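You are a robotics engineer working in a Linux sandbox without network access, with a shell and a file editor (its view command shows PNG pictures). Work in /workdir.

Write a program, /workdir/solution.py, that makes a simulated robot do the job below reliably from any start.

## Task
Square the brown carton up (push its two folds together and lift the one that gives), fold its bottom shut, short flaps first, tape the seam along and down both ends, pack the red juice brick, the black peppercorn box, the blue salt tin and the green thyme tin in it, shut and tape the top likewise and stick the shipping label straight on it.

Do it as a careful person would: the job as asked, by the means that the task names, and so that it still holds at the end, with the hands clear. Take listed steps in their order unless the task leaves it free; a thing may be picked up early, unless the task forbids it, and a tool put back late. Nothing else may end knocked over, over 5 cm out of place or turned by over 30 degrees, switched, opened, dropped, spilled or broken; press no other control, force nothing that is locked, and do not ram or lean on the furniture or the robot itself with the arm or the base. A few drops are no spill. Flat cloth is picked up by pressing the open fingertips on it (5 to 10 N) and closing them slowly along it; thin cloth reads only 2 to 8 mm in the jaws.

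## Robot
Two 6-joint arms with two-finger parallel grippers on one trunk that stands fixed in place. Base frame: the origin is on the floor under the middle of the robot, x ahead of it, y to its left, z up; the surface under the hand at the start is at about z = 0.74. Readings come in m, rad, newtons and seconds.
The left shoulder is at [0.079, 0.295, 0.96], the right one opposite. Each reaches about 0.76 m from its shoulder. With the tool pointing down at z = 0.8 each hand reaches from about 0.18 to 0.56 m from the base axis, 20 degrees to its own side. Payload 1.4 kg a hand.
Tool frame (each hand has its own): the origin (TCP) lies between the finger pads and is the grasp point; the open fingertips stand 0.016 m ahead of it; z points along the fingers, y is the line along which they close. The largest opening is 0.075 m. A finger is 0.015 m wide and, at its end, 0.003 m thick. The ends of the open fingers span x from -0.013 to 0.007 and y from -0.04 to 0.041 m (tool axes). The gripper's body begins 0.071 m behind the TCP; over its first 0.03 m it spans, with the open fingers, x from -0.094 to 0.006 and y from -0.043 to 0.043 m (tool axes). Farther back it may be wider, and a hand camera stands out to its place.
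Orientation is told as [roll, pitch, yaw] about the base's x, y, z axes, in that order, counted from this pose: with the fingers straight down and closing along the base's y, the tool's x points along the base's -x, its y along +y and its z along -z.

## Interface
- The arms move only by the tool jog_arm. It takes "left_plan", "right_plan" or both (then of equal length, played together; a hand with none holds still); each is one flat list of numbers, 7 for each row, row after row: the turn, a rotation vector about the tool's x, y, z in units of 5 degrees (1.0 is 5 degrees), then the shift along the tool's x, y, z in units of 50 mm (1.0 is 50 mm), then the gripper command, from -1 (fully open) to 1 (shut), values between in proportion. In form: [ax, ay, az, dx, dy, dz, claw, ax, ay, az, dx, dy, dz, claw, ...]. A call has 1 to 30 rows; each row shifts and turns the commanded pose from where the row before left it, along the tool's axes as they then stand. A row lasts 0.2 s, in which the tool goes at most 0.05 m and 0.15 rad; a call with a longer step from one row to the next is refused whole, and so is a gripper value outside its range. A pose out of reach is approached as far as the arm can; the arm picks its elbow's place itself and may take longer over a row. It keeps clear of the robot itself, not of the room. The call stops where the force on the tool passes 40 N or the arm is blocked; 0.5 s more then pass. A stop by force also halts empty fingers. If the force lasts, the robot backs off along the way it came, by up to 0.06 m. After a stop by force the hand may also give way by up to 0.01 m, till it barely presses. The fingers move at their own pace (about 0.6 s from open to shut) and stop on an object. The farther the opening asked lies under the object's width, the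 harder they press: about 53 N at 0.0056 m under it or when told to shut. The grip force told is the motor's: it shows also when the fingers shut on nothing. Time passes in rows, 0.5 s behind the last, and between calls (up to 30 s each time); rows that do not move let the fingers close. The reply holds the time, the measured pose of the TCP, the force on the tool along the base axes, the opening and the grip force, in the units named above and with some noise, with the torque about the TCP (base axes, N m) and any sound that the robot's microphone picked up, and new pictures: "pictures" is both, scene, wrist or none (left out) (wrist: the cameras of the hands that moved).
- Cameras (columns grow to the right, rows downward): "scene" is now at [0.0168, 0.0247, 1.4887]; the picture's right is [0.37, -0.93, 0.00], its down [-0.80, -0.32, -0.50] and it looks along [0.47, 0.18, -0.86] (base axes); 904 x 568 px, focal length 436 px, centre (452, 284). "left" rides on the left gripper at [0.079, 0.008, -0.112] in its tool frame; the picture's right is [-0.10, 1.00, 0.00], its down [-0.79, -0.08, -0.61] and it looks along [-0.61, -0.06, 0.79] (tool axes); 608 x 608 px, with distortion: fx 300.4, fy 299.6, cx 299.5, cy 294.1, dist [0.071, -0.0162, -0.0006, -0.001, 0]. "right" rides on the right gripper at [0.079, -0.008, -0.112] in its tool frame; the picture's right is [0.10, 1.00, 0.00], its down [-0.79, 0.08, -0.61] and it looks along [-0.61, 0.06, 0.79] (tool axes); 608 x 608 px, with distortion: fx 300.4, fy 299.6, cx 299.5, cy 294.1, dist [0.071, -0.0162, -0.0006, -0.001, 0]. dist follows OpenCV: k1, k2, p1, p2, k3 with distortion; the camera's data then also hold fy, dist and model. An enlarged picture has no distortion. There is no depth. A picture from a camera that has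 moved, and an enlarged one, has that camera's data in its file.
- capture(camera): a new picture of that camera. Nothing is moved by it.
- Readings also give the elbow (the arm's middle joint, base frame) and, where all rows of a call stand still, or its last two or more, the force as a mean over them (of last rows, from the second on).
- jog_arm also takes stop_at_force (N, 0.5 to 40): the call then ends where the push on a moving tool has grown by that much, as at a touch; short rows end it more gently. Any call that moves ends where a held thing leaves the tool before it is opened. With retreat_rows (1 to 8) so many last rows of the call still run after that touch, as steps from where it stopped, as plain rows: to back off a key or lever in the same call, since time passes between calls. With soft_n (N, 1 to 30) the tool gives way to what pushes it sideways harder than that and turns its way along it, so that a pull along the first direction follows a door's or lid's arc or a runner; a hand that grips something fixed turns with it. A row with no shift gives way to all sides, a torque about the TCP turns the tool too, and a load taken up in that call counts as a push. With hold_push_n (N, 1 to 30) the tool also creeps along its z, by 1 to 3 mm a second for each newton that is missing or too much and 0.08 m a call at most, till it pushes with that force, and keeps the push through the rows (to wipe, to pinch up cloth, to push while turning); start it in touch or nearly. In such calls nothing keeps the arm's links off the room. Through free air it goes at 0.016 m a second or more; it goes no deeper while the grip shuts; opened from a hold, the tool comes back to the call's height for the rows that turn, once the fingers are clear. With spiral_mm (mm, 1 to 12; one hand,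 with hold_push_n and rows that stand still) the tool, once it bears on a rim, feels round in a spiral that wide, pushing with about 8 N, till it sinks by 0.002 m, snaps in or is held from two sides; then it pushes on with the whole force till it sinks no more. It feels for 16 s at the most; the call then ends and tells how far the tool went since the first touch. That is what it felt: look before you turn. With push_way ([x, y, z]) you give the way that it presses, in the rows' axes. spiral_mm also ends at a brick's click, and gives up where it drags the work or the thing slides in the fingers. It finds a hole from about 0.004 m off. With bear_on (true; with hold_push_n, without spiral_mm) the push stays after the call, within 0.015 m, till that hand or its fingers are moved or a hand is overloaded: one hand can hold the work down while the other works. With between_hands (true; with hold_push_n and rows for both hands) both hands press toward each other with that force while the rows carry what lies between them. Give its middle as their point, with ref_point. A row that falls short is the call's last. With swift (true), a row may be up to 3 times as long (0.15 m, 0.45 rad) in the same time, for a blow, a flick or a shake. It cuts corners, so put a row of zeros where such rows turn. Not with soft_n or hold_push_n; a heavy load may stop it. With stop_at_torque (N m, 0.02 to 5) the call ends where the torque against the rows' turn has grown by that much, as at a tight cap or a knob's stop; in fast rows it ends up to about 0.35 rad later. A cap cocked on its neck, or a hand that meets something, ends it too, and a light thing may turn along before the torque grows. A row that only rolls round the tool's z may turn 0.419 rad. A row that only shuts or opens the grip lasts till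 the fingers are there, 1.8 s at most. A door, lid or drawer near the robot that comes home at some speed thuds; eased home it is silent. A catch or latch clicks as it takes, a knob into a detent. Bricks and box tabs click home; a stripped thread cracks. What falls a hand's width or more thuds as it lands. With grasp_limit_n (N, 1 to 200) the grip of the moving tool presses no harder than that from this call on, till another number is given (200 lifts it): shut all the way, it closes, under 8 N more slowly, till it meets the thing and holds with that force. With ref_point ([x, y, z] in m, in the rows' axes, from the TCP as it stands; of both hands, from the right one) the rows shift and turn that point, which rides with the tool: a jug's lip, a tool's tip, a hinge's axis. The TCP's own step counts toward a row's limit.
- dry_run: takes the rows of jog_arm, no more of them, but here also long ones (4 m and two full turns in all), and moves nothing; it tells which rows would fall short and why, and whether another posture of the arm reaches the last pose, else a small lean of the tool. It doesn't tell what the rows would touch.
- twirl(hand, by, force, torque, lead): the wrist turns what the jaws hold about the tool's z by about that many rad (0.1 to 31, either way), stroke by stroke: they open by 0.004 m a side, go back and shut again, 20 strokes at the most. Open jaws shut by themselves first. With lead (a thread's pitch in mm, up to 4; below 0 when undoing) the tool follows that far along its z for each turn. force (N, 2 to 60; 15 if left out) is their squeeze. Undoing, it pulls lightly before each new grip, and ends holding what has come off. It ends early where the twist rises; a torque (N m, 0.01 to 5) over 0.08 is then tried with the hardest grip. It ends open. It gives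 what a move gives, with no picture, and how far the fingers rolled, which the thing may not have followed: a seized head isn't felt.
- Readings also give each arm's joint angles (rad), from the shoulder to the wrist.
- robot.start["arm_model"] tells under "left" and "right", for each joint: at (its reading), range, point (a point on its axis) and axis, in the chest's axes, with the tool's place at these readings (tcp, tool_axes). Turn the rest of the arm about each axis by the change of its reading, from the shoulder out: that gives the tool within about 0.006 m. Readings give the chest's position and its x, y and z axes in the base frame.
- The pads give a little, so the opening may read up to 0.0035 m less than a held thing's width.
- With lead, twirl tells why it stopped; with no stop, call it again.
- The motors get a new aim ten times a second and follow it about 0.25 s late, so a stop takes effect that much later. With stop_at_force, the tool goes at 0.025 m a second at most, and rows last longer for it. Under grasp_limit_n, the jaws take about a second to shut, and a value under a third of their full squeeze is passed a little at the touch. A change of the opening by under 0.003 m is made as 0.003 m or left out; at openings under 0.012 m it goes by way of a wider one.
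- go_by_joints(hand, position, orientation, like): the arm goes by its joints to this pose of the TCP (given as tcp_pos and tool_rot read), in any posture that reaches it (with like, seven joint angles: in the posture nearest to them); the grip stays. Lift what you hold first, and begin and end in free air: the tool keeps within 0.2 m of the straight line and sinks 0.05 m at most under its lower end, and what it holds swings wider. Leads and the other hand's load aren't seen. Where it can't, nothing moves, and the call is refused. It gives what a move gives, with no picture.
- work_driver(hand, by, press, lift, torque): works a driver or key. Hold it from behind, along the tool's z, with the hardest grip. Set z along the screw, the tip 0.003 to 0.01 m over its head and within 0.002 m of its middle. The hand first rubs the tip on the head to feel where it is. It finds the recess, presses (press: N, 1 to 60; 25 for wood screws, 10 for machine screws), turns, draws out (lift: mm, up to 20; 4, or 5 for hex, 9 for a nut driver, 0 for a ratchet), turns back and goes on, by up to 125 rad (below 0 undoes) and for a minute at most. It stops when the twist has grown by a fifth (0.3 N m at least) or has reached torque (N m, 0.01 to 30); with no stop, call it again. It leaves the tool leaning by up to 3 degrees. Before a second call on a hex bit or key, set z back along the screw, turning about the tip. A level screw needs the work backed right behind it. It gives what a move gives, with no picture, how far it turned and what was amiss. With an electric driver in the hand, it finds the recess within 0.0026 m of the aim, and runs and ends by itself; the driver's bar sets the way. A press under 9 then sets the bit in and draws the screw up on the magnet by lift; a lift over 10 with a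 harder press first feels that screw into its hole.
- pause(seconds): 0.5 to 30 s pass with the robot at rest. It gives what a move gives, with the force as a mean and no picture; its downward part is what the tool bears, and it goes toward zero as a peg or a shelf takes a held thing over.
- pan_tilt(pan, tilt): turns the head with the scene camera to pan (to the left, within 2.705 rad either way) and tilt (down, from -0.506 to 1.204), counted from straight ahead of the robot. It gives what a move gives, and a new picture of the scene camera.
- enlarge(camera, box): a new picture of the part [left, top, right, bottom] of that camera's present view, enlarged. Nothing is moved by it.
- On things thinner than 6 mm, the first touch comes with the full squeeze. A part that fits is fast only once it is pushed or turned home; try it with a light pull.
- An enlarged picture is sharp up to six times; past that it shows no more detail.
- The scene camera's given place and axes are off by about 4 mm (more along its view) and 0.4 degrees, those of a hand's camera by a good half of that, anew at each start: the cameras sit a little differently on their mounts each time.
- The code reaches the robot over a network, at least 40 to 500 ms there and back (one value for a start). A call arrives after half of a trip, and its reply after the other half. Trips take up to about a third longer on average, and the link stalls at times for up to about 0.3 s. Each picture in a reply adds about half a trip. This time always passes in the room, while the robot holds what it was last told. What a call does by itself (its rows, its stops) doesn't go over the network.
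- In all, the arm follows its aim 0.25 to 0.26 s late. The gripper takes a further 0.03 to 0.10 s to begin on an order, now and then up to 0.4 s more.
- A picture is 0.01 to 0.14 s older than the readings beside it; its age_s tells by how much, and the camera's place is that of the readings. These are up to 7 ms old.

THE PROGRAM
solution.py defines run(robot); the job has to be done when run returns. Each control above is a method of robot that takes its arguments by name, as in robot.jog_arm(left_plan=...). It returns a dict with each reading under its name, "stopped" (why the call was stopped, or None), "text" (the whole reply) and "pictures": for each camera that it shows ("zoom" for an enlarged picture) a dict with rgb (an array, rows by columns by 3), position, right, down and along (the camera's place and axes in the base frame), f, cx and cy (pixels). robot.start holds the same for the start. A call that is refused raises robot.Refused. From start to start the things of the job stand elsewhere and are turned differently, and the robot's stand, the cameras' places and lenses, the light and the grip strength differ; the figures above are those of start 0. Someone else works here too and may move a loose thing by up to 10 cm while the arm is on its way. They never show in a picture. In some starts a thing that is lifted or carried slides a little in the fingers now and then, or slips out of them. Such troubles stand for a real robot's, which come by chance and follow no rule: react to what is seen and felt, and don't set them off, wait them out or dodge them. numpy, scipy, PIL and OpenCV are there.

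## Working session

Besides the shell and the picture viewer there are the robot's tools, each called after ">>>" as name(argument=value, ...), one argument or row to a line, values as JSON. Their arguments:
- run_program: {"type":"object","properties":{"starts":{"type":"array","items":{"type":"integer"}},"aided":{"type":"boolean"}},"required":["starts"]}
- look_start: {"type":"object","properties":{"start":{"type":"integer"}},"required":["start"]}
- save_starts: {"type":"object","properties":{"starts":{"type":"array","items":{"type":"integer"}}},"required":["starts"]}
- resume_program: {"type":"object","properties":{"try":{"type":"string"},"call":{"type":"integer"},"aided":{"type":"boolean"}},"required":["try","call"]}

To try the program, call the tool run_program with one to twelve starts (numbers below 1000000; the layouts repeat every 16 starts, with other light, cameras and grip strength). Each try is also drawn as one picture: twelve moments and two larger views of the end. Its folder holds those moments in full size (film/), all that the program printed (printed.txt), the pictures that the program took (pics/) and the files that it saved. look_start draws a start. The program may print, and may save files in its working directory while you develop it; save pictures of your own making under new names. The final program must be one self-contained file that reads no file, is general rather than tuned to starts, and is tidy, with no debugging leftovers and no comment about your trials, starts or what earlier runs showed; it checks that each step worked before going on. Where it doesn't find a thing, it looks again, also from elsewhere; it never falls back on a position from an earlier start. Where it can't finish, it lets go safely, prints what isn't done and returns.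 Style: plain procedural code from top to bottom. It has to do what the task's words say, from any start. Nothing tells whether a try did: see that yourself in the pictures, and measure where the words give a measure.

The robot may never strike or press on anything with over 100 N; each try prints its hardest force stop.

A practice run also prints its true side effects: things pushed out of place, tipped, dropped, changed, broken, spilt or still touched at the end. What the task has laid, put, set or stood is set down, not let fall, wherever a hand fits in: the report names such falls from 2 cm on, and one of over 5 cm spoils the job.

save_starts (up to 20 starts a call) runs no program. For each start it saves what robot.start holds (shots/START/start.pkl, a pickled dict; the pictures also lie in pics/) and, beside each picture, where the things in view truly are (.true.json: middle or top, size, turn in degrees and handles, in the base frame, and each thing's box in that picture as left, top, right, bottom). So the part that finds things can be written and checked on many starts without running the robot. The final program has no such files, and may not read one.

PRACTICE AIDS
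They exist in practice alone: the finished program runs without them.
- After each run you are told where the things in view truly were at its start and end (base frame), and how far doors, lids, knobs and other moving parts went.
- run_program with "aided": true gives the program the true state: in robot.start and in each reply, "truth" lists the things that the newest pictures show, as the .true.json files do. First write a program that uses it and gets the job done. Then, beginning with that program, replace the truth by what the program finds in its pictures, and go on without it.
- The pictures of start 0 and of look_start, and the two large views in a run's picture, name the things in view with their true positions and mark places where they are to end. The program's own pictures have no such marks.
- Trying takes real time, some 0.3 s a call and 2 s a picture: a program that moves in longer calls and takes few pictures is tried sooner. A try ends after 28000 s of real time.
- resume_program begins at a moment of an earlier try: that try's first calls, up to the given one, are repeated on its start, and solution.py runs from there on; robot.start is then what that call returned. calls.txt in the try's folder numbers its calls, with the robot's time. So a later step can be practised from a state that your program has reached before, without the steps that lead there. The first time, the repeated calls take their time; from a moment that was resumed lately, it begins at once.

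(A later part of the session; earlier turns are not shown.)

```bash
cd /workdir; ls; wc -l src/*.py; cat b.sh; cat src/a_arm.py
```

```text
b.sh
cal.pkl
dev.py
dg.sh
dv.py
e1.py
e_.py
ed.py
fl2.py
fl_.py
gun0.py
job1.py
job1_old.py
l.sh
label1.py
last.sh
lg.sh
lib2.py
ll.sh
log.txt
m.sh
marks.pkl
mk.py
mm.sh
mock.py
mont.py
o.py
off.py
old
pack1.py
pics
pr2_.py
pr3_.py
pr_.py
q.sh
r.sh
rl.sh
runs
see1.py
shots
solution.py
sq.sh
src
st1.py
start0
t1.py
t10.py
t11.py
t12.py
t13.py
t14.py
t15.py
t16.py
t2.py
t2_.py
t3.py
t4.py
t5.py
t6.py
t7.py
t8.py
t_.py
tab.py
tape1.py
tr.sh
v
x16.py
x17.py
x20.py
x21.py
   308 src/a_arm.py
   134 src/b_see.py
   176 src/c_find.py
   260 src/d_square.py
    67 src/e_gun.py
   209 src/f_fold.py
   110 src/g_tape.py
   166 src/h_pack.py
    51 src/i_label.py
    41 src/j_run.py
    49 src/z_dev.py
  1571 total
# b.sh [last step] [run mark]
L=${1:-99}; [ $# -gt 0 ] && shift; python mk.py src/*.py "$@"; sed -i "s/^LAST = 99/LAST = $L/" solution.py; python -m pyflakes solution.py 2>/dev/null; python -c "import solution"
import itertools
import re
import cv2
import numpy as np
from scipy.spatial.transform import Rotation
HANDS = ('left', 'right')
OTHER = {'left': 'right', 'right': 'left'}
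TABLE = 0.74
D = np.pi / 180
S = {}
class Failed(Exception): pass
def V(*a): return np.array(a, float)
X, Y, Z = np.eye(3)
DOWN = np.diag([-1., 1., -1.])
def norm(v): return np.linalg.norm(v, axis=-1)
def unit(v): return np.asarray(v, float) / norm(v)[..., None]
def expm(w): return cv2.Rodrigues(np.asarray(w, float))[0]
def logm(R): return Rotation.from_matrix(R).as_rotvec()
def rx(a): return expm(X * a)
def ry(a): return expm(Y * a)
def rz(a): return expm(Z * a)
def wrap(a): return (a + np.pi) % (2 * np.pi) - np.pi
def heading(v): return np.arctan2(v[1], v[0])
def level(a): return V(np.cos(a), np.sin(a), 0)
def axes(z, x):
    z = unit(z); x = unit(np.asarray(x, float) - np.dot(x, z) * z)
    return np.column_stack([x, np.cross(z, x), z])
def frame(R, p):
    T = np.eye(4); T[:3, :3] = R; T[:3, 3] = p
    return T
def inv(T): return frame(T[:3, :3].T, -T[:3, :3].T @ T[:3, 3])
def at(T, *p): return np.asarray(p[0] if len(p) == 1 else p, float) @ T[:3, :3].T + T[:3, 3]
def shifted(T, d): return frame(T[:3, :3], T[:3, 3] + d)
def between(a, b, t): return frame(a[:3, :3] @ expm(logm(a[:3, :3].T @ b[:3, :3]) * t), a[:3, 3] + (b[:3, 3] - a[:3, 3]) * t)
# ---- the arms; a pose is the frame of the fingertips
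BASE = {'left': V(0.06, 0.3, 0.96), 'right': V(0.06, -0.3, 0.96)}
UPPER, FORE, FORE_BEND, LINK = 0.264, np.hypot(0.245, 0.06), np.arctan2(0.06, 0.245), 0.074
TCP = V(0, 0, -0.016)
WRIST = V(-0.044, 0, -0.1823)
LOW = V(-2.58, -1.535, 0.035, -1.535, -1.535, -2.059)
HIGH = V(2.58, 2.059, 3.054, 1.535, 1.535, 2.059)
STIFF = V(80, 80, 80, 10, 10, 10)
SAG = 0.12
S['fix'] = {h: np.zeros(24) for h in HANDS}
def dot(a, b): return np.sum(a * b, -1)
def ideal_joints(hand, T):
    T = np.asarray(T); x, z = T[..., :3, 0], T[..., :3, 2]
    w = T[..., :3, 3] + T[..., :3, :3] @ WRIST - BASE[hand]
    turn = np.arctan2(w[..., 1], w[..., 0])
    out = np.stack([np.cos(turn), np.sin(turn), 0 * turn], -1)
    swing = np.arcsin(np.clip(dot(z, np.cross(Z, out)), -1, 1))
    dip = np.arctan2(-z[..., 2], dot(z, out))
    r, h = dot(w, out) - 0.02 - LINK * np.cos(dip), w[..., 2] + LINK * np.sin(dip)
    d = np.hypot(r, h)
    bend = np.arccos(np.clip((d * d - UPPER ** 2 - FORE ** 2) / (2 * UPPER * FORE), -1, 1))
    shoulder = np.arctan2(r, h) - np.arctan2(FORE * np.sin(bend), UPPER + FORE * np.cos(bend))
    x0 = -np.sin(dip)[..., None] * out - np.cos(dip)[..., None] * Z
    q = np.stack([turn, shoulder, bend + FORE_BEND, wrap(dip + np.pi / 2 - shoulder - bend - FORE_BEND), swing, np.arctan2(dot(np.cross(x0, x), z), dot(x0, x))], -1)
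    return q, d
def ideal_links(hand, q):
    q = np.asarray(q, float)[..., None]; c, s = np.cos, np.sin
    out = c(q[..., 0, :]) * X + s(q[..., 0, :]) * Y
    lean = lambda a: s(a) * out + c(a) * Z
    a = q[..., 1, :] + q[..., 2, :]; b = a + q[..., 3, :]
    shoulder = BASE[hand] + 0.02 * out
    elbow = shoulder + UPPER * lean(q[..., 1, :])
    f = elbow + FORE * lean(a - FORE_BEND); w = f + LINK * lean(b)
    z = lean(b) * c(q[..., 4, :]) + np.cross(Z, out) * s(q[..., 4, :]); x0 = lean(b + np.pi / 2)
    x = x0 * c(q[..., 5, :]) + np.cross(z, x0) * s(q[..., 5, :])
    T = np.zeros(q.shape[:-2] + (4, 4)); T[..., 3, 3] = 1
    T[..., :3, :3] = np.stack([x, np.cross(z, x), z], -1); T[..., :3, 3] = w - T[..., :3, :3] @ WRIST
    balls = [shoulder + (elbow - shoulder) * t for t in (0.5, 0.75, 1)] + [f - t * lean(a) for t in (0.22, 0.16, 0.11, 0.055, 0)] + [w - 0.062 * x0, (w + f) / 2 - 0.03 * x0]
    return T, np.stack(balls, -2)
ARM_RADII = V(0.06, 0.06, 0.05, 0.08, 0.045, 0.042, 0.04, 0.044, 0.04, 0.034)
def nudge(x): return frame(expm(x[:3]), x[3:])
def slack(q, fix):
    """How far the joints truly stand from their readings: a fixed part and the sag under the arm's weight."""
    a = q[..., 1] + q[..., 2]; b = a + q[..., 3]
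    wrist = 1.1 * np.sin(b); elbow = wrist + 4.4 * np.sin(a - FORE_BEND)
    load = np.stack([0 * a, elbow + 7.8 * np.sin(q[..., 1]), elbow, wrist, 0.43 * np.cos(b) * np.sin(q[..., 4]), 0 * a], -1)
    return fix[:6] + (SAG + fix[6:12]) * load / STIFF
def seat(hand, fix): return shifted(nudge(fix[12:18]), BASE[hand] - expm(fix[12:15]) @ BASE[hand])
def links(hand, q, fix=None):
    """True poses for joint readings, and the middles of the balls that cover the arm."""
    fix = S['fix'][hand] if fix is None else fix; q = np.asarray(q, float)
    T, arm = ideal_links(hand, q + slack(q, fix)); B = seat(hand, fix)
    return B @ T, at(B, arm)
def fk(hand, q): return links(hand, q)[0]
def ik(hand, T):
    """Joint readings for true poses, and how far (rad) they keep from the arm's limits."""
    q, d = ideal_joints(hand, inv(seat(hand, S['fix'][hand])) @ np.asarray(T)); q = q - slack(q - slack(q, S['fix'][hand]), S['fix'][hand])
    return q, np.minimum(np.minimum(q - LOW, HIGH - q).min(-1), (UPPER + FORE - d) * 10)
FINGER = np.array([(0.002, 0.001, -0.003, 0.003), (-0.008, 0.001, -0.003, 0.003), (0.001, 0.002, -0.016, 0.004), (-0.014, 0.002, -0.016, 0.004), (0, 0.003, -0.031, 0.005), (-0.022, 0.003, -0.031, 0.005),
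                   (-0.002, 0.007, -0.051, 0.008), (-0.02, 0.007, -0.051, 0.008), (-0.038, 0.007, -0.051, 0.008), (-0.058, 0.009, -0.066, 0.01), (-0.006, 0.014, -0.076, 0.014), (-0.04, 0.014, -0.076, 0.014), (-0.078, 0.012, -0.079, 0.013)])
PALM = np.array([(-0.044, 0, -0.182, 0.033), (-0.044, 0, -0.146, 0.031), (0.085, 0, -0.138, 0.02), (0.055, 0, -0.143, 0.013), (0.033, 0, -0.145, 0.012), (0.01, 0, -0.147, 0.012)]
                + [(x, y, -0.103, 0.017) for x in (-0.078, -0.044, -0.01) for y in (-0.028, 0, 0.028)])
def hand_balls(width, held=None):
    one = FINGER + V(0, width / 2, 0, 0)
    return np.vstack([np.stack([one, one * V(1, -1, 1, 1)], 1).reshape(-1, 4), PALM] + ([] if held is None else [held]))
def balls(hand, q, width=None, fix=None):
    T, arm = links(hand, q, fix)
    b = hand_balls(S['width'][hand] if width is None else width, S['held'][hand] if fix is None else None)
    return np.concatenate([b[:, :3] @ np.swapaxes(T[..., :3, :3], -1, -2) + T[..., None, :3, 3], arm], -2), np.r_[b[:, 3], ARM_RADII]
def carry(hand, T, b): S['held'][hand] = None if b is None else np.column_stack([at(T, b[:, :3]), b[:, 3]])
def box(T, *size): return T, V(*size) / 2
def box_gap(b, P):
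    d = np.abs((P - b[0][..., None, :3, 3]) @ b[0][..., :3, :3]) - b[1]
    return norm(np.maximum(d, 0)) + np.minimum(d.max(-1), 0)
# The robot keeps its arms out of this box, as they stand by their readings.
BODY = box(frame(np.eye(3), (0, 0, 0.8)), 0.318, 0.89, 0.19)
AS_READ = np.r_[np.zeros(6), np.full(6, -SAG), np.zeros(12)]
def off_body(hand, q, width=None):
    P, r = balls(hand, q, width, AS_READ)
    return (box_gap(BODY, P) - r).min(-1)
def gap(hand, q, width=None, touch=(), skip=(), tips=16, other=None, carton=None):
    """The least room (m) round the arm. The fingertips may touch the things in touch; those in skip don't count."""
    P, r = balls(hand, q, width); least = np.full(P.shape[:-2], 1.0)
    for name, boxes in {**S['things'], **({'carton': carton} if carton else {})}.items():
        if name in skip: continue
        k = tips if name in touch else 0
        for b in boxes: least = np.minimum(least, (box_gap(b, P[..., k:, :]) - r[k:]).min(-1))
    if 'arm' not in skip:
        O, o = balls(OTHER[hand], np.reshape([joints(OTHER[hand]), S['aim'][OTHER[hand]]] if other is None else other, (-1, 6))); O, o = O.reshape(-1, 3), np.tile(o, len(O))
        d2 = dot(P, P)[..., None] + dot(O, O) - 2 * P @ O.T
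        least = np.minimum(least, (np.sqrt(np.maximum(d2, 0)) - r[:, None] - o).min((-1, -2)) - 0.005)
    n = len(r) - len(ARM_RADII)
    own = norm(P[..., :n, None, :] - P[..., None, n:n + 3, :]) - r[:n, None] - 0.05; shoulders = norm(P[..., :n, None, :] - np.array(list(BASE.values()))) - r[:n, None] - 0.068
    return np.min([least, own.min((-1, -2)), shoulders.min((-1, -2)), off_body(hand, q, width)], 0)
def jacobian(hand, q, point=V(0, 0, 0)):
    T = fk(hand, q + 1e-4 * np.vstack([np.zeros(6), np.eye(6)]))
    p = T[:, :3, 3] + T[:, :3, :3] @ point
    return np.hstack([p[1:] - p[0], logm(T[1:, :3, :3] @ T[0, :3, :3].T)]).T / 1e-4
def give(hand, q, force, point=V(0, 0, 0)):
    """How far the soft joints yield while the hand pushes with this force, short of where the robot deems the arm blocked."""
    J = jacobian(hand, q, point)[:3]; yielded = J.T @ force / STIFF
    return yielded * min(1, 0.1 / (norm(J @ yielded) + 1e-9))
def droop(hand, Q):
    """How far the joints yield under what the hand holds."""
    return np.array([give(hand, q, *S['load'][hand]) if S['load'][hand] else 0 * q for q in Q])
def felt(hand, point=V(0, 0, 0)):
    q = joints(hand)
    return np.linalg.lstsq(jacobian(hand, q, point)[:3].T / STIFF[:, None], S['aim'][hand] - q, rcond=None)[0]
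# ---- calls
def reading(hand):
    r = S['last']; R = Rotation.from_euler('xyz', r[hand + '_tool_rot']).as_matrix() @ DOWN
    return frame(R, r[hand + '_tcp_pos'] - R @ TCP)
def pose(hand): return fk(hand, joints(hand))
def tip(hand): return pose(hand)[:3, 3]
def joints(hand): return ideal_joints(hand, reading(hand))[0]
def opening(hand): return S['last'][hand + '_opening']
def begin(robot):
    S.update(robot=robot, last=robot.start, n=0, heard='', adrift=set(), held={h: None for h in HANDS}, load={h: None for h in HANDS}, taken={h: None for h in HANDS}, rng=np.random.default_rng(0), head=np.zeros(6), at={}, kind={}, taped=np.zeros(2, bool))
    S['mount'] = {h: inv(reading(h)) @ camera_frame(robot.start['pictures'][h]) for h in HANDS if h in robot.start['pictures']}; S['size'] = 904, 568
    S['aim'], S['sent'] = [{h: joints(h) for h in HANDS} for _ in range(2)]
    S['width'] = {h: min(opening(h), 0.075) for h in HANDS}
    S['things'] = {'table': [box(frame(np.eye(3), (0.5, 0, TABLE - 0.1)), 3, 3, 0.2)], 'plate': [box(frame(np.eye(3), (0, 0, 0.87)), 0.314, 0.82, 0.05)],
                   'mast': [box(frame(np.eye(3), (-0.04, 0, 1.25)), 0.08, 0.08, 0.7)]}
def call(name, **kw):
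    S['n'] += 1  # dev
    try: r = getattr(S['robot'], name)(**kw)
    except S['robot'].Refused as error: raise Failed('the robot refuses: %s' % error)
    if 'left_tcp_pos' in r: S['last'] = r
    S['heard'] += ' '.join(re.findall('heard:(.*)', r['text']))
    truth()  # dev
    return r
def note(hand, sent): S['sent'][hand] = sent; S['aim'][hand] = sent - droop(hand, [sent - droop(hand, [sent])[0]])[0]
def play(ways, speed=0.24, widths=None, rest=0, **kw):
    """Send the arms' aims through lists of joint angles of equal length."""
    S['width'].update(widths or {})
    ways = {h: np.vstack([S['sent'][h], np.clip(w + droop(h, w), LOW + V(0, 0, 0.4, 0, 0, 0) + 0.02, HIGH - 0.02)]) for h, w in ways.items()}
    n = len(next(iter(ways.values()))); fine = np.linspace(0, n - 1, 8 * n - 7)
    along = lambda w, t: np.stack([np.interp(t, np.arange(n), c) for c in w.T], -1)
    cost = np.full(len(fine) - 1, 1e-6)
    for h, w in ways.items():
        Q = along(w, fine); T = fk(h, Q)
        turn = norm(logm(np.swapaxes(T[:-1, :3, :3], 1, 2) @ T[1:, :3, :3]))
        cost = np.max([cost, norm(np.diff(T[:, :3, 3] + T[:, :3, :3] @ TCP, axis=0)) / 0.2 / speed, turn / min(0.14, speed * 1.2), np.abs(np.diff(Q, axis=0)).max(1) / 0.2], 0)
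    total = np.r_[0, np.cumsum(cost)]
    times = np.r_[np.interp(np.linspace(0, total[-1], int(np.ceil(total[-1] * 1.03)) + 1), total, fine), [n - 1] * rest]
    ways = {h: along(w, times) for h, w in ways.items()}
    for i in range(0, len(times) - 1, 30):
        plans = {}
        for h, w in ways.items():
            T = ideal_links(h, w[i:i + 31])[0] @ frame(np.eye(3), TCP); step = np.linalg.inv(T[:-1]) @ T[1:]
            claw = np.full(len(step), np.clip(1 - S['width'][h] / 0.0375, -1, 1))
            plans[h + '_plan'] = np.column_stack([logm(step[:, :3, :3]) / (5 * D), step[:, :3, 3] / 0.05, claw]).ravel().tolist()
        r = call('jog_arm', **plans, **kw)
        for h, w in ways.items(): note(h, w[i:i + 31][-1])
        extra = [l for l in r['text'].split('\n') if not l.startswith(('t:', 'left_', 'right_', 'chest', 'head', 'stops so far', 'left joints', 'right joints'))]  # dev
        P('#%d t=%.1f' % (S['n'], r['t']), ' | '.join('%s p=%s F=%s o=%.4f' % (h[0], tip(h), np.round(felt(h), 1), opening(h)) for h in ways), *extra)  # dev
        if r['stopped'] or 'out of reach' in r['text']:
            P('!!', r['stopped'], *[(np.round(w[i], 2), np.round(w[min(i + int(re.search(r'row (\d+)', r['stopped'] or r['text'])[1]), len(w) - 1)], 2), np.round(joints(h), 2), r[h + '_joint angles']) for h, w in ways.items() if r['stopped']])  # dev
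            bearing = {h: [S['aim'][h]] for h in HANDS if h not in ways and norm(felt(h)) > 3}
            row = min(i + int(re.search(r'row (\d+)', r['stopped'] or r['text'])[1]), len(times) - 1)
            for h in HANDS if r['stopped'] else ways: note(h, joints(h) if r['stopped'] else ways[h][row - ("robot's body" in r['text'])]); S['adrift'].add(h)
            P('   ft', *[S['last'][h + '_ft_force'] for h in HANDS])  # dev
            if 'left the tool' in r['text'] and all(S['held'][h] is None for h in ways):
                if bearing: play(bearing)
                return play({h: w[row:] for h, w in ways.items()}, speed, **kw)
            short = re.search(r'short by ([\d.]+) m and ([\d.]+) rad', r['text'])
            if r['stopped'] or not short or float(short[1]) > 0.01 or float(short[2]) > 0.15: raise Failed(r['stopped'] or 'out of reach')
            return play({h: w[row + 1:] for h, w in ways.items()}, speed, **kw) if row + 1 < len(times) else r
    return r
def line(hand, poses, start=None, step=0.012):
    """Joint angles along straight lines through the poses."""
    way, a = [], fk(hand, S['aim'][hand]) if start is None else start
    for b in poses:
        n = int(max(norm(b[:3, 3] - a[:3, 3]) / step, norm(logm(a[:3, :3].T @ b[:3, :3])) / 0.08)) + 1
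        way += [between(a, b, (k + 1) / n) for k in range(n)]; a = b
    q, m = ik(hand, way)
    if m.min() < 0: P('UNREACHABLE', hand, q[m.argmin()], m.min())  # dev
    return q
def go(hand, *poses, speed=0.1, width=None, **kw):
    return play({hand: line(hand, poses)}, speed, None if width is None else {hand: width}, **kw)
def jaws(hand, width, **kw): return play({hand: [S['aim'][hand]]}, widths={hand: width}, **kw)
def bear(hand, T, force=0 * Z, point=0 * Z):
    """The aims with which the hand stands at these poses while it pushes with these forces, or with less where the aims would lie in the robot's body."""
    q = ik(hand, np.reshape(T, (-1, 4, 4)))[0]; aims = [a + np.outer(np.linspace(1, 0.4, 7), give(hand, a, f, point)) for a, f in zip(q, np.broadcast_to(force, (len(q), 3)))]
    return [Q[np.minimum(off_body(hand, Q), 0.004).argmax()] for Q in aims]
def push(hand, T, force, speed=0.06, point=0 * Z, **kw): return play({hand: bear(hand, T, force, point)}, speed, **kw)
def servo(hand, T, times=2, speed=0.06, limit=15):
    """Go to a pose, making up for what the joints lag, with no more than this force."""
    goal = ik(hand, T)[0]; off = S['aim'][hand] - joints(hand)
    for i in range(times):
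        if i: off = S['aim'][hand] - goal + 0.9 * (goal - joints(hand))
        force = norm(np.linalg.lstsq(jacobian(hand, goal)[:3].T / STIFF[:, None], off, rcond=None)[0])
        play({hand: [goal + off * min(1, limit / (force + 1e-9))]}, speed)
def route(hand, a, b, room=0.025, **kw):
    """A free way through joint space from a to b; near its ends it may be as tight as they are."""
    ends = gap(hand, np.array([a, b]), **kw); rng = S['rng']
    def free(u, v):
        Q = np.linspace(u, v, int(np.abs(u - v).max() / 0.04) + 2)
        need = np.minimum(room, np.minimum(ends[0] - 0.002 + 0.05 * norm(Q - a), ends[1] - 0.002 + 0.05 * norm(Q - b)))
        return (gap(hand, Q, **kw) >= need).all()
    if free(a, b): return [b]
    trees = [[(a, None)], [(b, None)]]
    def trace(node): return [] if node is None else trace(node[1]) + [node[0]]
    for k in range(1200):
        one, two = trees[k % 2], trees[1 - k % 2]
        goal = np.clip(a + (b - a) * rng.random() + rng.normal(size=6) * rng.choice([0.2, 0.5, 1.0]) + V(0, -0.2, 0, 0, 0, 0), LOW + V(0.1, 0.8, 0.7, 0.1, 0.3, 0.1), HIGH - V(0.1, 0.1, 0.3, 0.1, 0.3, 0.1))
        near = min(one, key=lambda n: norm(n[0] - goal)); q = near[0] + (goal - near[0]) * min(1, 0.5 / norm(goal - near[0]))
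        if not free(near[0], q): continue
        one.append((q, near)); meet = min(two, key=lambda n: norm(n[0] - q))
        if free(q, meet[0]):
            way = trace(one[-1]) + trace(meet)[::-1]; way = way[::-1] if k % 2 else way
            for _ in range(30):
                way = [p for u, v in zip(way, way[1:]) for p in ([u, (u + v) / 2] if len(way) < 6 else [u])] + [b]
                i, j = sorted(rng.choice(len(way), 2, replace=False))
                if j > i + 1 and free(way[i], way[j]): way = way[:i + 1] + way[j:]
            return way[1:]
    if room > 0.005: return route(hand, a, b, room / 2.5, **kw)
    P('TROUBLE route', np.round(a, 2), np.round(b, 2), ends, why(hand, fk(hand, np.array([a, b])), 0.02, **kw), [f.name for f in __import__('traceback').extract_stack()[-5:-2]])  # dev
    raise Failed('no free way for the %s hand' % hand)
def travel(hand, goal, width=None, speed=0.24, **kw):
    q = ik(hand, goal)[0] if np.ndim(goal) == 2 else goal
    wide = max(S['width'][hand], width or 0) if width is None or norm(q - S['aim'][hand]) < 0.8 else width
    play({hand: route(hand, S['aim'][hand], q, width=wide, **kw)}, speed, None if width is None else {hand: width})
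    if hand in S['adrift']: settle(hand, S['sent'][hand]); S['adrift'].remove(hand)
def settle(hand, q):
    """Tell the robot outright where the hand is to stand, as rows only say how it moves."""
    T = ideal_links(hand, q)[0]; turn = Rotation.from_matrix(T[:3, :3] @ DOWN).as_euler('xyz')
    call('go_by_joints', hand=hand, position=at(T, TCP).tolist(), orientation=turn.tolist(), like=list(S['last'][hand + '_joint angles'])); note(hand, q)
    P('sync', hand, np.round(felt(hand), 1), S['last']['t'], S['last']['text'][:150])  # dev
def ways(make, *ranges):
    """The lists of poses that make gives for all settings, and a small price for those that come later in their ranges."""
    index = list(itertools.product(*[range(len(r)) for r in ranges]))
    WHICH.append([[r[i] for r, i in zip(ranges, k)] for k in index])  # dev
    return np.array([make(*[r[i] for r, i in zip(ranges, k)]) for k in index]), np.sum(index, 1) * 3e-4, WHICH[-1]
def pick(hand, T, options, enough=0.02, **kw):
    """The best of these ways, laid into the frame T, and its room and reach as a share of enough."""
    poses = T @ options[0]; q, m = ik(hand, poses)
    score = np.minimum(m.min(1) * 0.1, (1.5 - np.abs(np.diff(q, axis=1)).max((1, 2), initial=0)) * 0.1); ok = score > 0
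    if ok.any(): score[ok] = np.minimum(score[ok], gap(hand, q[ok], **kw).min(1))
    score = np.minimum(score, enough) - ~ok; k = (score - options[1]).argmax()
    if not S.get('quiet'): P('  chose', hand, options[2][k], round(score[k], 4), why(hand, poses[k], enough, **kw))  # dev
    return poses[k], score[k] / enough
def aim_axes(lean, toward, camera):
    """Fingers tilted by lean from straight down toward a heading, with the camera on the side of another heading."""
    return expm(level(toward - np.pi / 2) * lean) @ rz(camera + np.pi) @ DOWN
def tool(lean, toward, camera, *p):
    """A pose with the fingers tilted from straight down toward a heading, and the camera so far round from that heading, in degrees."""
    return frame(aim_axes(lean * D, toward * D, (toward + camera) * D), p[0] if len(p) == 1 else p)
def place(x, y, turn): return frame(rz(turn), V(x, y, TABLE))
CORNERS = np.array(list(itertools.product((-1, 1), repeat=3)), float)
GRID = np.array(list(itertools.product(np.linspace(-1, 1, 7), np.linspace(-1, 1, 5), [0])))
def clearance(boxes, own='carton'):
    """The least room between these boards and the other things."""
    P = np.vstack([at(T, GRID * half) for T, half in boxes])
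    others = [b for name, group in S['things'].items() if name != own for b in group[name == 'table':]]
    O = np.vstack([at(T, CORNERS * half) for T, half in others])
    return min([box_gap(b, P).min() for b in others] + [box_gap(b, O).min() for b in boxes])
def inside(P):
    """How far these points keep from the table's edges."""
    return (TOP[1][:2] - np.abs(at(inv(S['at']['table']), P)[..., :2])).min()
def search(rate, choices, prices):
    """The choice with the best rating less its price; a rating is 1 at most."""
    best = -np.inf, None
    quiet = S.get('quiet'); S['quiet'] = True  # dev
    for k in np.argsort(prices):
        if 1 - prices[k] <= best[0]: break
        worst = 1
        for r in rate(choices[k]):
            worst = min(worst, r)
            if worst - prices[k] <= best[0]: break
        else: best = worst - prices[k], choices[k], worst
    S['quiet'] = quiet  # dev
    if not quiet: P('  search', np.round(best[2], 2), 'price %.2f' % (best[2] - best[0]))  # dev
    return best[1:]
```

```bash
cd /workdir; cat src/h_pack.py src/j_run.py
```

```text
# ---- packing
FLOOR = TABLE + 2 * BOARD + 0.001
SLOTS = {'red juice brick': (-0.05, 0.034), 'black peppercorn box': (-0.05, -0.034), 'blue salt tin': (0.035, 0.034), 'green thyme tin': (0.035, -0.034)}
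def bending_ways(K, flaps, i, angle):
    boards = panels(K, S['skew'], flaps); F, half = boards.pop(8 + (i + 2) % 4)
    steps = [turned(flaps, 1, {i: a}) for a in np.linspace(flaps[1, i], angle * D, 9)]
    def way(*how):
        T = pinch(half[0], *how)
        return [shifted(T, -0.05 * T[:3, 2]), T]
    R, rating = pick('right', F, ways(way, (1, -1), (120, 105, 135), half[0] - V(0.012, 0.027), (1, -1)), 0.012, width=0.03, skip=['arm'], carton=boards); yield R, rating, steps
    pitches = [(p, q) for p in (0, -10, -20, -30) for q in (-20, -30)]
    L, rating = sweep('left', K, i, steps, 0.02, 0.058, pitches, ROLLS, (0, -0.02, 0.02), R, V(-0.04, 0, 0.13) if i % 2 else V(0, 0, 0.09), -1); yield L, rating, steps
def bend_flap(i, angle):
    """Hold the carton by the opposite top flap, and bend this one outward to this angle, from which it springs back."""
    K = S['K']; ((above, hold), _, steps), (L, _, _) = best(*bending_ways(K, S['flaps'], i, angle))
    pinch_flap('right', above, hold); travel('left', L[0], 0.02); follow(K, {'left': (i, L, 0.02, 5 if i % 2 else 7)}, steps, hold, -1)
    go('left', L[-3], L[-4], L[-5], L[-1]); push('right', hold, 0 * Z); jaws('right', 0.03); go('right', above)
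    set_carton(K, S['skew'], turned(steps[-1], 1, {i: angle / 2 * D}))
def bend(i, angle):
    work(lambda: bend_flap(i, angle), lambda: measure(1, some_flaps(1, [i], 10)) and S['flaps'][1, i] < -25 * D)
def item_grip(half, grasp, turn=0):
    """The hand's pose in an item's frame: the jaws close along its y, on its upper part."""
    lean, along, twist = grasp
    return frame(rz(turn * D), 0 * Z) @ tool(lean, twist, 180, (half[0] - half[1]) * along, 0, half[2] - 0.017)
def item_balls(half): return np.column_stack([np.vstack([CORNERS, CORNERS[::2] * V(1, 0, 1), CORNERS[::2] * V(0, 1, 1)]) * (half - 0.006), np.full(16, 0.006)])
def jaws_for(half): return min(2 * half[1] + 0.022, 0.075)
# A grasp is the fingers' lean, their place along the item and their twist; the awkward ones only serve to move an item.
GRASPS = [(lean, 0.5, 0) for lean in (0, 8, 15, 22, -8, 32)]
AWKWARD = [(lean, along, twist) for twist in (0, 14, -14) for along in (0.5, -1) for lean in (-24, 15, 28, 40)]
def taking_way(name, G, grasp, hand='left'):
    """The best way down onto this item in this frame, by this grasp."""
    half = S['things'][name][0][1]; turns = range(0, 360, 20) if abs(half[0] - half[1]) < 0.001 else (0, 180)
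    return pick(hand, G, ways(lambda t: [shifted(item_grip(half, grasp, t), z * Z) for z in (0.08, 0)], turns), 0.008, width=jaws_for(half), skip=[name])
def take_item(name, grasp, hand='left'):
    G, half = S['things'][name][0]; (_, grip), _ = best(taking_way(name, G, grasp, hand))[0]
    take(hand, name, inv(G) @ grip, jaws_for(half), 2 * half[1], 10); carry(hand, inv(item_grip(half, grasp)), item_balls(half)); S['load'][hand] = Z, 0 * Z
    go(hand, shifted(pose(hand), 0.08 * Z))
def any_grasp(name, G):
    """The best grasp and hand for this item in this frame, and their rating."""
    choices = [(grasp, hand) for hand in HANDS for grasp in GRASPS + AWKWARD]
    return search(lambda how: [taking_way(name, G, *how)[1]], choices, np.arange(len(choices)) * 0.005)
def shoving_way(name, step, hand):
    """The best way for the shut fingers to push an item by this step."""
    G, half = S['things'][name][0]; u = unit(step); behind = V(*G[:2, 3], TABLE + 0.014) - u * dot(np.abs(u @ G[:3, :3]), half); out = heading(behind - BASE[hand]) / D
    points = behind - 0.014 * u + 0.07 * Z, behind - 0.014 * u, behind + step, behind + step - 0.01 * u + 0.07 * Z
    options = ways(lambda lean, turn, camera: [tool(lean, out + turn, camera, p) for p in points], (10, 25, 40, 52), (0, 35, -35), (180, 135, -135, 90, -90))
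    return pick(hand, np.eye(4), options, 0.006, width=0, skip=[name])
def shove(name):
    """Push an item that cannot be gripped where it lies along the table, to where it can."""
    G, half = S['things'][name][0]; choices = [(far * level(a * D), hand) for far in (0.04, 0.08, 0.12) for a in range(0, 360, 15) for hand in HANDS]
    def rate(how):
        T = shifted(G, how[0]); yield min(inside(T[:3, 3]) - 0.04, clearance([(shifted(G, t * how[0]), half) for t in (0.33, 0.67, 1)], name) + 0.004) / 0.008
        yield shoving_way(name, *how)[1]
        yield any_grasp(name, T)[1]
    step, hand = search(rate, choices, [3 * norm(step) for step, _ in choices])[0]; (above, behind, *on), _ = best(shoving_way(name, step, hand))[0]
    P('  shove', name, hand, np.round(step, 3))  # dev
    travel(hand, above, 0); go(hand, shifted(behind, 0.015 * Z)); servo(hand, behind, limit=5); go(hand, *on, speed=0.04); set_thing(name, shifted(G, step)); park(); locate(name)
# About where the carton will stand open for packing.
PACKING = place(0.44, -0.03, 160 * D) @ offset(0, 0, HEIGHT / 2 + BOARD)
def handy(name, G):
    """How well an item in this frame can be taken while the carton stands open for packing."""
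    things = S['things']; S['things'] = dict(things, carton=panels(PACKING, 90 * D, V((90, 90, 90, 90), (-45, -52, 0, 0)) * D))
    rating = min(box_gap(b, G[:3, 3]) for b in S['things']['carton']) / 0.08, max(taking_way(name, G, grasp)[1] for grasp in GRASPS); S['things'] = things
    return min(rating)
def clear_items():
    """Move the items that the carton would be in the way of later on."""
    for name in ITEMS:
        if handy(name, S['things'][name][0][0]) < 0.5: move_item(name, PACKING)
def move_item(name, work):
    """Set an item down on a free spot, far from the place of the work."""
    def carry_item():
        locate(name)
        if any_grasp(name, S['things'][name][0][0])[1] < 0: shove(name)
        G, half = S['things'][name][0]; grasp, hand = any_grasp(name, G)[0]
        def rate(T):
            yield min(inside(T[:3, 3]) - 0.04, clearance([(shifted(T, half[2] * Z), half), (T, half)], name) - 0.015) / 0.02
            yield taking_way(name, T, grasp, hand)[1]
            yield handy(name, T)
        points = [p for p in spread_over(S['at']['table'] @ offset(0, 0, half[2]), TOP[1], 0.025) if 0.22 < norm((p - BASE['left'])[:2]) < 0.56 and p[0] > 0.2]
        spots = [frame(rz(heading(p - BASE['left']) + turn), p) for turn in (0, 0.6, -0.6)[:1 + 2 * int(half[0] > half[1])] for p in points]
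        goal = search(rate, spots, [0.5 - min(norm((T - work)[:2, 3]), 0.5) for T in spots])[0]; (_, down), _ = best(taking_way(name, goal, grasp, hand))[0]
        P('  item', name, hand, np.round(G[:2, 3], 3), np.round(goal[:2, 3], 3), grasp)  # dev
        take_item(name, grasp, hand); _, G, T = S['taken'][hand]; S['taken'][hand] = name, down @ inv(T) @ G, down; put_back(hand)
    def seen():
        park(); locate(name)
        return True
    persist(carry_item, seen, 4, strict=True)
def plan_room(rate, choices, prices):
    """The best choice, its rating, and the items that have to be moved for it, if that helps much."""
    choice, rating = search(rate, choices, prices); items = {name: S['things'].pop(name) for name in ITEMS if name in S['things'] and rating < 0.75}; in_the_way = []
    other, better = search(rate, choices, prices) if items else (choice, rating)
    if better > rating + 0.25:
        choice, rating = other, better
        for name in items:
            S['things'][name] = items[name]
            if search(rate, [choice], [0])[1] < rating - 0.15: in_the_way.append(name); del S['things'][name]
    S['things'].update(items)
    return choice, rating, in_the_way
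def make_room(rate, choices, prices):
    """The best of these frames for the carton and its rating, with the items moved out of its way."""
    choice, rating, in_the_way = plan_room(rate, choices, prices)
    for name in in_the_way: move_item(name, choice)
    return choice, rating
def floor(): return frame(rz(heading(np.sign(S['K'][0, 0]) * S['K'][:3, 0])), V(*S['K'][:2, 3], FLOOR))
def slots(name):
    """The places for an item, on the carton's floor or on what is packed, and their prices; its own corner is cheapest."""
    own = V(*SLOTS[name], 0); free = [V(x, y, 0) for x in (-0.065, -0.05, -0.025, 0, 0.02, 0.035, 0.05, 0.065) for y in (0.034, -0.034)]
    tops = [at(inv(floor()), at(T, 0, 0, half[2])) for T, half in S['packed'].values() if T[2, 3] < FLOOR + 0.03]
    return free + tops, [(norm(p - own) > 0) * 0.3 + norm(p - own) for p in free] + [0.55] * len(tops)
def packing_ways(name, grasp, slot):
    """The best way to take this item by this grasp, and to set it on this place in the carton."""
    G, half = S['things'][name][0]; grip = item_grip(half, grasp)
    yield taking_way(name, G, grasp)
    def way(tilt, pitch, turn, du, lean):
        T = frame(rx(tilt * D) @ ry(pitch * D) @ rz(turn * D), slot + V(du, 0, half[2] + 0.015)) @ grip; entry, mouth = tool(lean, 0, 180, -0.06, 0, 0.207), tool(lean, 0, 180, -0.02, 0, 0.152)
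        over = shifted(T, V(0, -T[1, 2] * 0.03, 0.04))
        return [entry, mouth, between(mouth, over, 0.6), over, T]
    options = ways(way, np.copysign(V(12, 17, 22), slot[1]), (0, 6, -6, 12), (0, 10, -10), (0, 0.006, -0.006), (15, 25)); carry('left', inv(grip), item_balls(half))
    rated = pick('left', floor(), options, 0.01, width=2 * half[1] + 0.008, skip=[name]); carry('left', None, None)
    yield rated
def put_in(name):
    """Take an item gently with the left hand, and set it down in its corner of the carton."""
    def plan(): return search(lambda a: (r for _, r in packing_ways(name, a, slot)), GRASPS, np.arange(len(GRASPS)) * 0.02)
    def fit(slot): return search(lambda a: [list(packing_ways(name, a, slot))[1][1]], GRASPS[:3], np.arange(3) * 0.1)[1]
    def lower():
        go('left', way[1]); servo('left', way[1], 1); go('left', *way[2:4], speed=0.08); servo('left', way[3], limit=6)
        go('left', way[4], speed=0.05); push('left', shifted(way[4], -0.012 * Z), -3 * Z); T = pose('left') @ inv(item_grip(half, grasp))
        loc(np.eye(4), name)  # dev
        if T[2, 3] > FLOOR + slot[2] + half[2] + 0.022 or opening('left') < half[1]: raise Failed('the %s does not get to the bottom' % name)
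        release('left', 2 * half[1] + 0.01); S['packed'][name] = frame(rz(heading(T[:3, 0])), V(*T[:2, 3], FLOOR + slot[2] + half[2])), half
        P('   item', TR.get(name), np.round(T[:3, 3], 3))  # dev
    locate(name); slot = search(lambda slot: [fit(slot) + 0.75], *slots(name))[0]; room = fit(slot); grasp, rating = plan()
    P('  slot', name, slot, round(room, 2))  # dev
    if rating < min(0.5, room - 0.25): move_item(name, S['K']); grasp, rating = plan()
    _, (way, _) = best(*packing_ways(name, grasp, slot)); half = S['things'][name][0][1]
    take_item(name, grasp); travel('left', way[0], speed=0.15); trouble = attempt(lower)
    go('left', *[T for T in way[:0:-1] if T[2, 3] > tip('left')[2] - 0.015], way[0])
    if trouble: raise Failed(trouble)
# The items' red and blue against their green, as logarithms, beyond those of the card.
TINTS = {None: (0, 0), 'red juice brick': (0.7, 0.3), 'black peppercorn box': (-0.2, 0.28), 'blue salt tin': (-0.55, 0.6), 'green thyme tin': (-0.5, 0)}
def seen_inside(pic):
    """The boxes round the items that show on the carton's floor."""
    F = floor() @ offset(-0.09, -0.07, 0); grid = np.stack(np.meshgrid(np.arange(180), np.arange(140), [34]), -1)[:, :, 0] / 1000; found = {}
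    tint = np.log(sample(cv2.GaussianBlur(pic['rgb'], (0, 0), 1.5), pixel(pic, at(F, grid))) + 4); tint = tint[..., ::2] - tint[..., 1:2]; tint -= np.median(tint, (0, 1))
    nearest = norm(tint[:, :, None] - np.array(list(TINTS.values()))).argmin(-1); taken = np.zeros(nearest.shape, np.uint8)
    for name in ITEMS:
        mask = np.uint8(cv2.blur(np.float32(nearest == list(TINTS).index(name)) * (1 - taken), (15, 15)) > 0.4)
        for rim in cv2.findContours(mask, cv2.RETR_EXTERNAL, cv2.CHAIN_APPROX_SIMPLE)[0]:
            if cv2.contourArea(rim) < 650: continue
            middle, size, turn = cv2.minAreaRect(rim); height = ITEMS[name][2]; cv2.drawContours(taken, [rim], -1, 1, cv2.FILLED); cv2.drawContours(taken, [rim], -1, 1, 7)
            found[name] = box(F @ frame(rz(turn * D), V(*middle, height * 500) / 1000), *V(*size) / 1000, height)
    return found
def is_packed(name):
    """Look into the carton, and note where the items have come to lie."""
    park(); seen = seen_inside(close_up(S['K'][:3, 3], 0.14))
    P('  inside', *[(n[:3], np.round(at(inv(floor()), T[:3, 3])[:2], 3), np.round(half[:2] * 2, 3)) for n, (T, half) in seen.items()])  # dev
    for n in seen.keys() & {name, *S['packed']}:
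        if n not in S['packed'] or S['packed'][n][0][2, 3] < FLOOR + 0.045: S['packed'][n] = seen[n]; S['at'].pop(n, None); S['things'].pop(n, None)
    S['things']['packed'] = list(S['packed'].values())
    return measure() and name in S['packed']
def pack():
    """Spread the top flaps that are in the way, and put the items in."""
    S['packed'] = {}; bend(sides(S['K'], (0, 2))[0], -85); bend(ends(S['K'])[0], -110)
    mark('spread')  # dev
    for name in SLOTS: work(lambda: put_in(name), lambda: is_packed(name))
    del S['things']['packed']
# ---- the job
def work_rating(K):
    """How well the upper end can be folded and taped with the carton in this frame."""
    end = upper_end(K); left, right = sides(K, (0, 2)); flaps = turned(S['flaps'], end, {left: -47 * D, ends(K)[0]: -52 * D * end})
    creased = turned(flaps, end, {1: 48 * D, 3: 48 * D}); locked = turned(flaps, end, {1: 86 * D, 3: 86 * D, left: 44 * D})
    if end: yield clearance(panels(K, S['skew'], turned(flaps, end, {left: -85 * D}))) / 0.05
    yield from (way[1] for way in taping_ways(K, locked))
    yield from (way[1] + 0.3 for way in [*[crease_way('right', K, flaps, i) for i in (1, 3)], *locking_ways(K, creased), *long_flap_ways(K, locked, right)])
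def stand(end):
    """Stand the carton where the hands can work on it, with this end up."""
    spots = np.array(list(itertools.product(V(0.405, 0.42, 0.435) + 0.015 * end, np.arange(-0.085 + 0.04 * end, 0.06, 0.02), (160, 155, 165) + (-20, -25, -15) * end)))
    prices = 3 * norm(spots[:, :2] - V(0.42 + 0.015 * end, -0.045)) + np.abs(spots[:, 2] % 180 - 160) / 150
    def rate(K):
        yield carton_path(S['K'], K)[1]
        yield from work_rating(K)
        yield max(way[1] for way in carry_ways(K, end)) + 0.1
    S['spot'] = make_room(rate, [standing(x, y, turn * D, end) for x, y, turn in spots], prices)[0]; bring(S['spot'])
def turn_over():
    def tipped():
        measure(1, 6); K = S['K']
        if K[2, 2] < -0.7 and not tape_shows(()): set_carton(resting(K @ frame(ry(np.pi), 0 * Z), S['skew'], S['flaps']), S['skew'], S['flaps']); measure(1, 6)
        return S['K'][2, 2] > -0.7
    persist(tip_over, tipped)
    mark('tipped')  # dev
    stand(1)
STEPS = [('finding the things', survey), ('making room', lambda: (clear_items(), clear_gun())), ('squaring the carton up', square_up), ('standing it bottom up', lambda: stand(0)),
         ('folding the bottom', shut_end), ('taping the bottom', tape_seam), ('turning the carton over', turn_over), ('packing', pack), ('folding the top', shut_end), ('taping the top', tape_seam),
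         ('sticking the label on', stick_label), ('putting the gun back', lambda: move_gun(S['home']['gun']))]
def run(robot):
    begin(robot)
    first = restore()  # dev
    for k, (name, step) in enumerate(STEPS):
        if k < first or k > LAST: continue  # dev
        S['step'] = k; P('BEGIN', name, S['n'], round(S['last']['t']))  # dev
        trouble = attempt(step)
        if trouble:
            let_go(); attempt(park); print('Stopped, as %s. Not done: %s.' % (trouble, ', '.join(name for name, _ in STEPS[k:])))
            P('FAILED', name, trouble)  # dev
            return
        S['step'] = k + 1; mark('s%d' % (k + 1))  # dev
    P('DONE')  # dev
```

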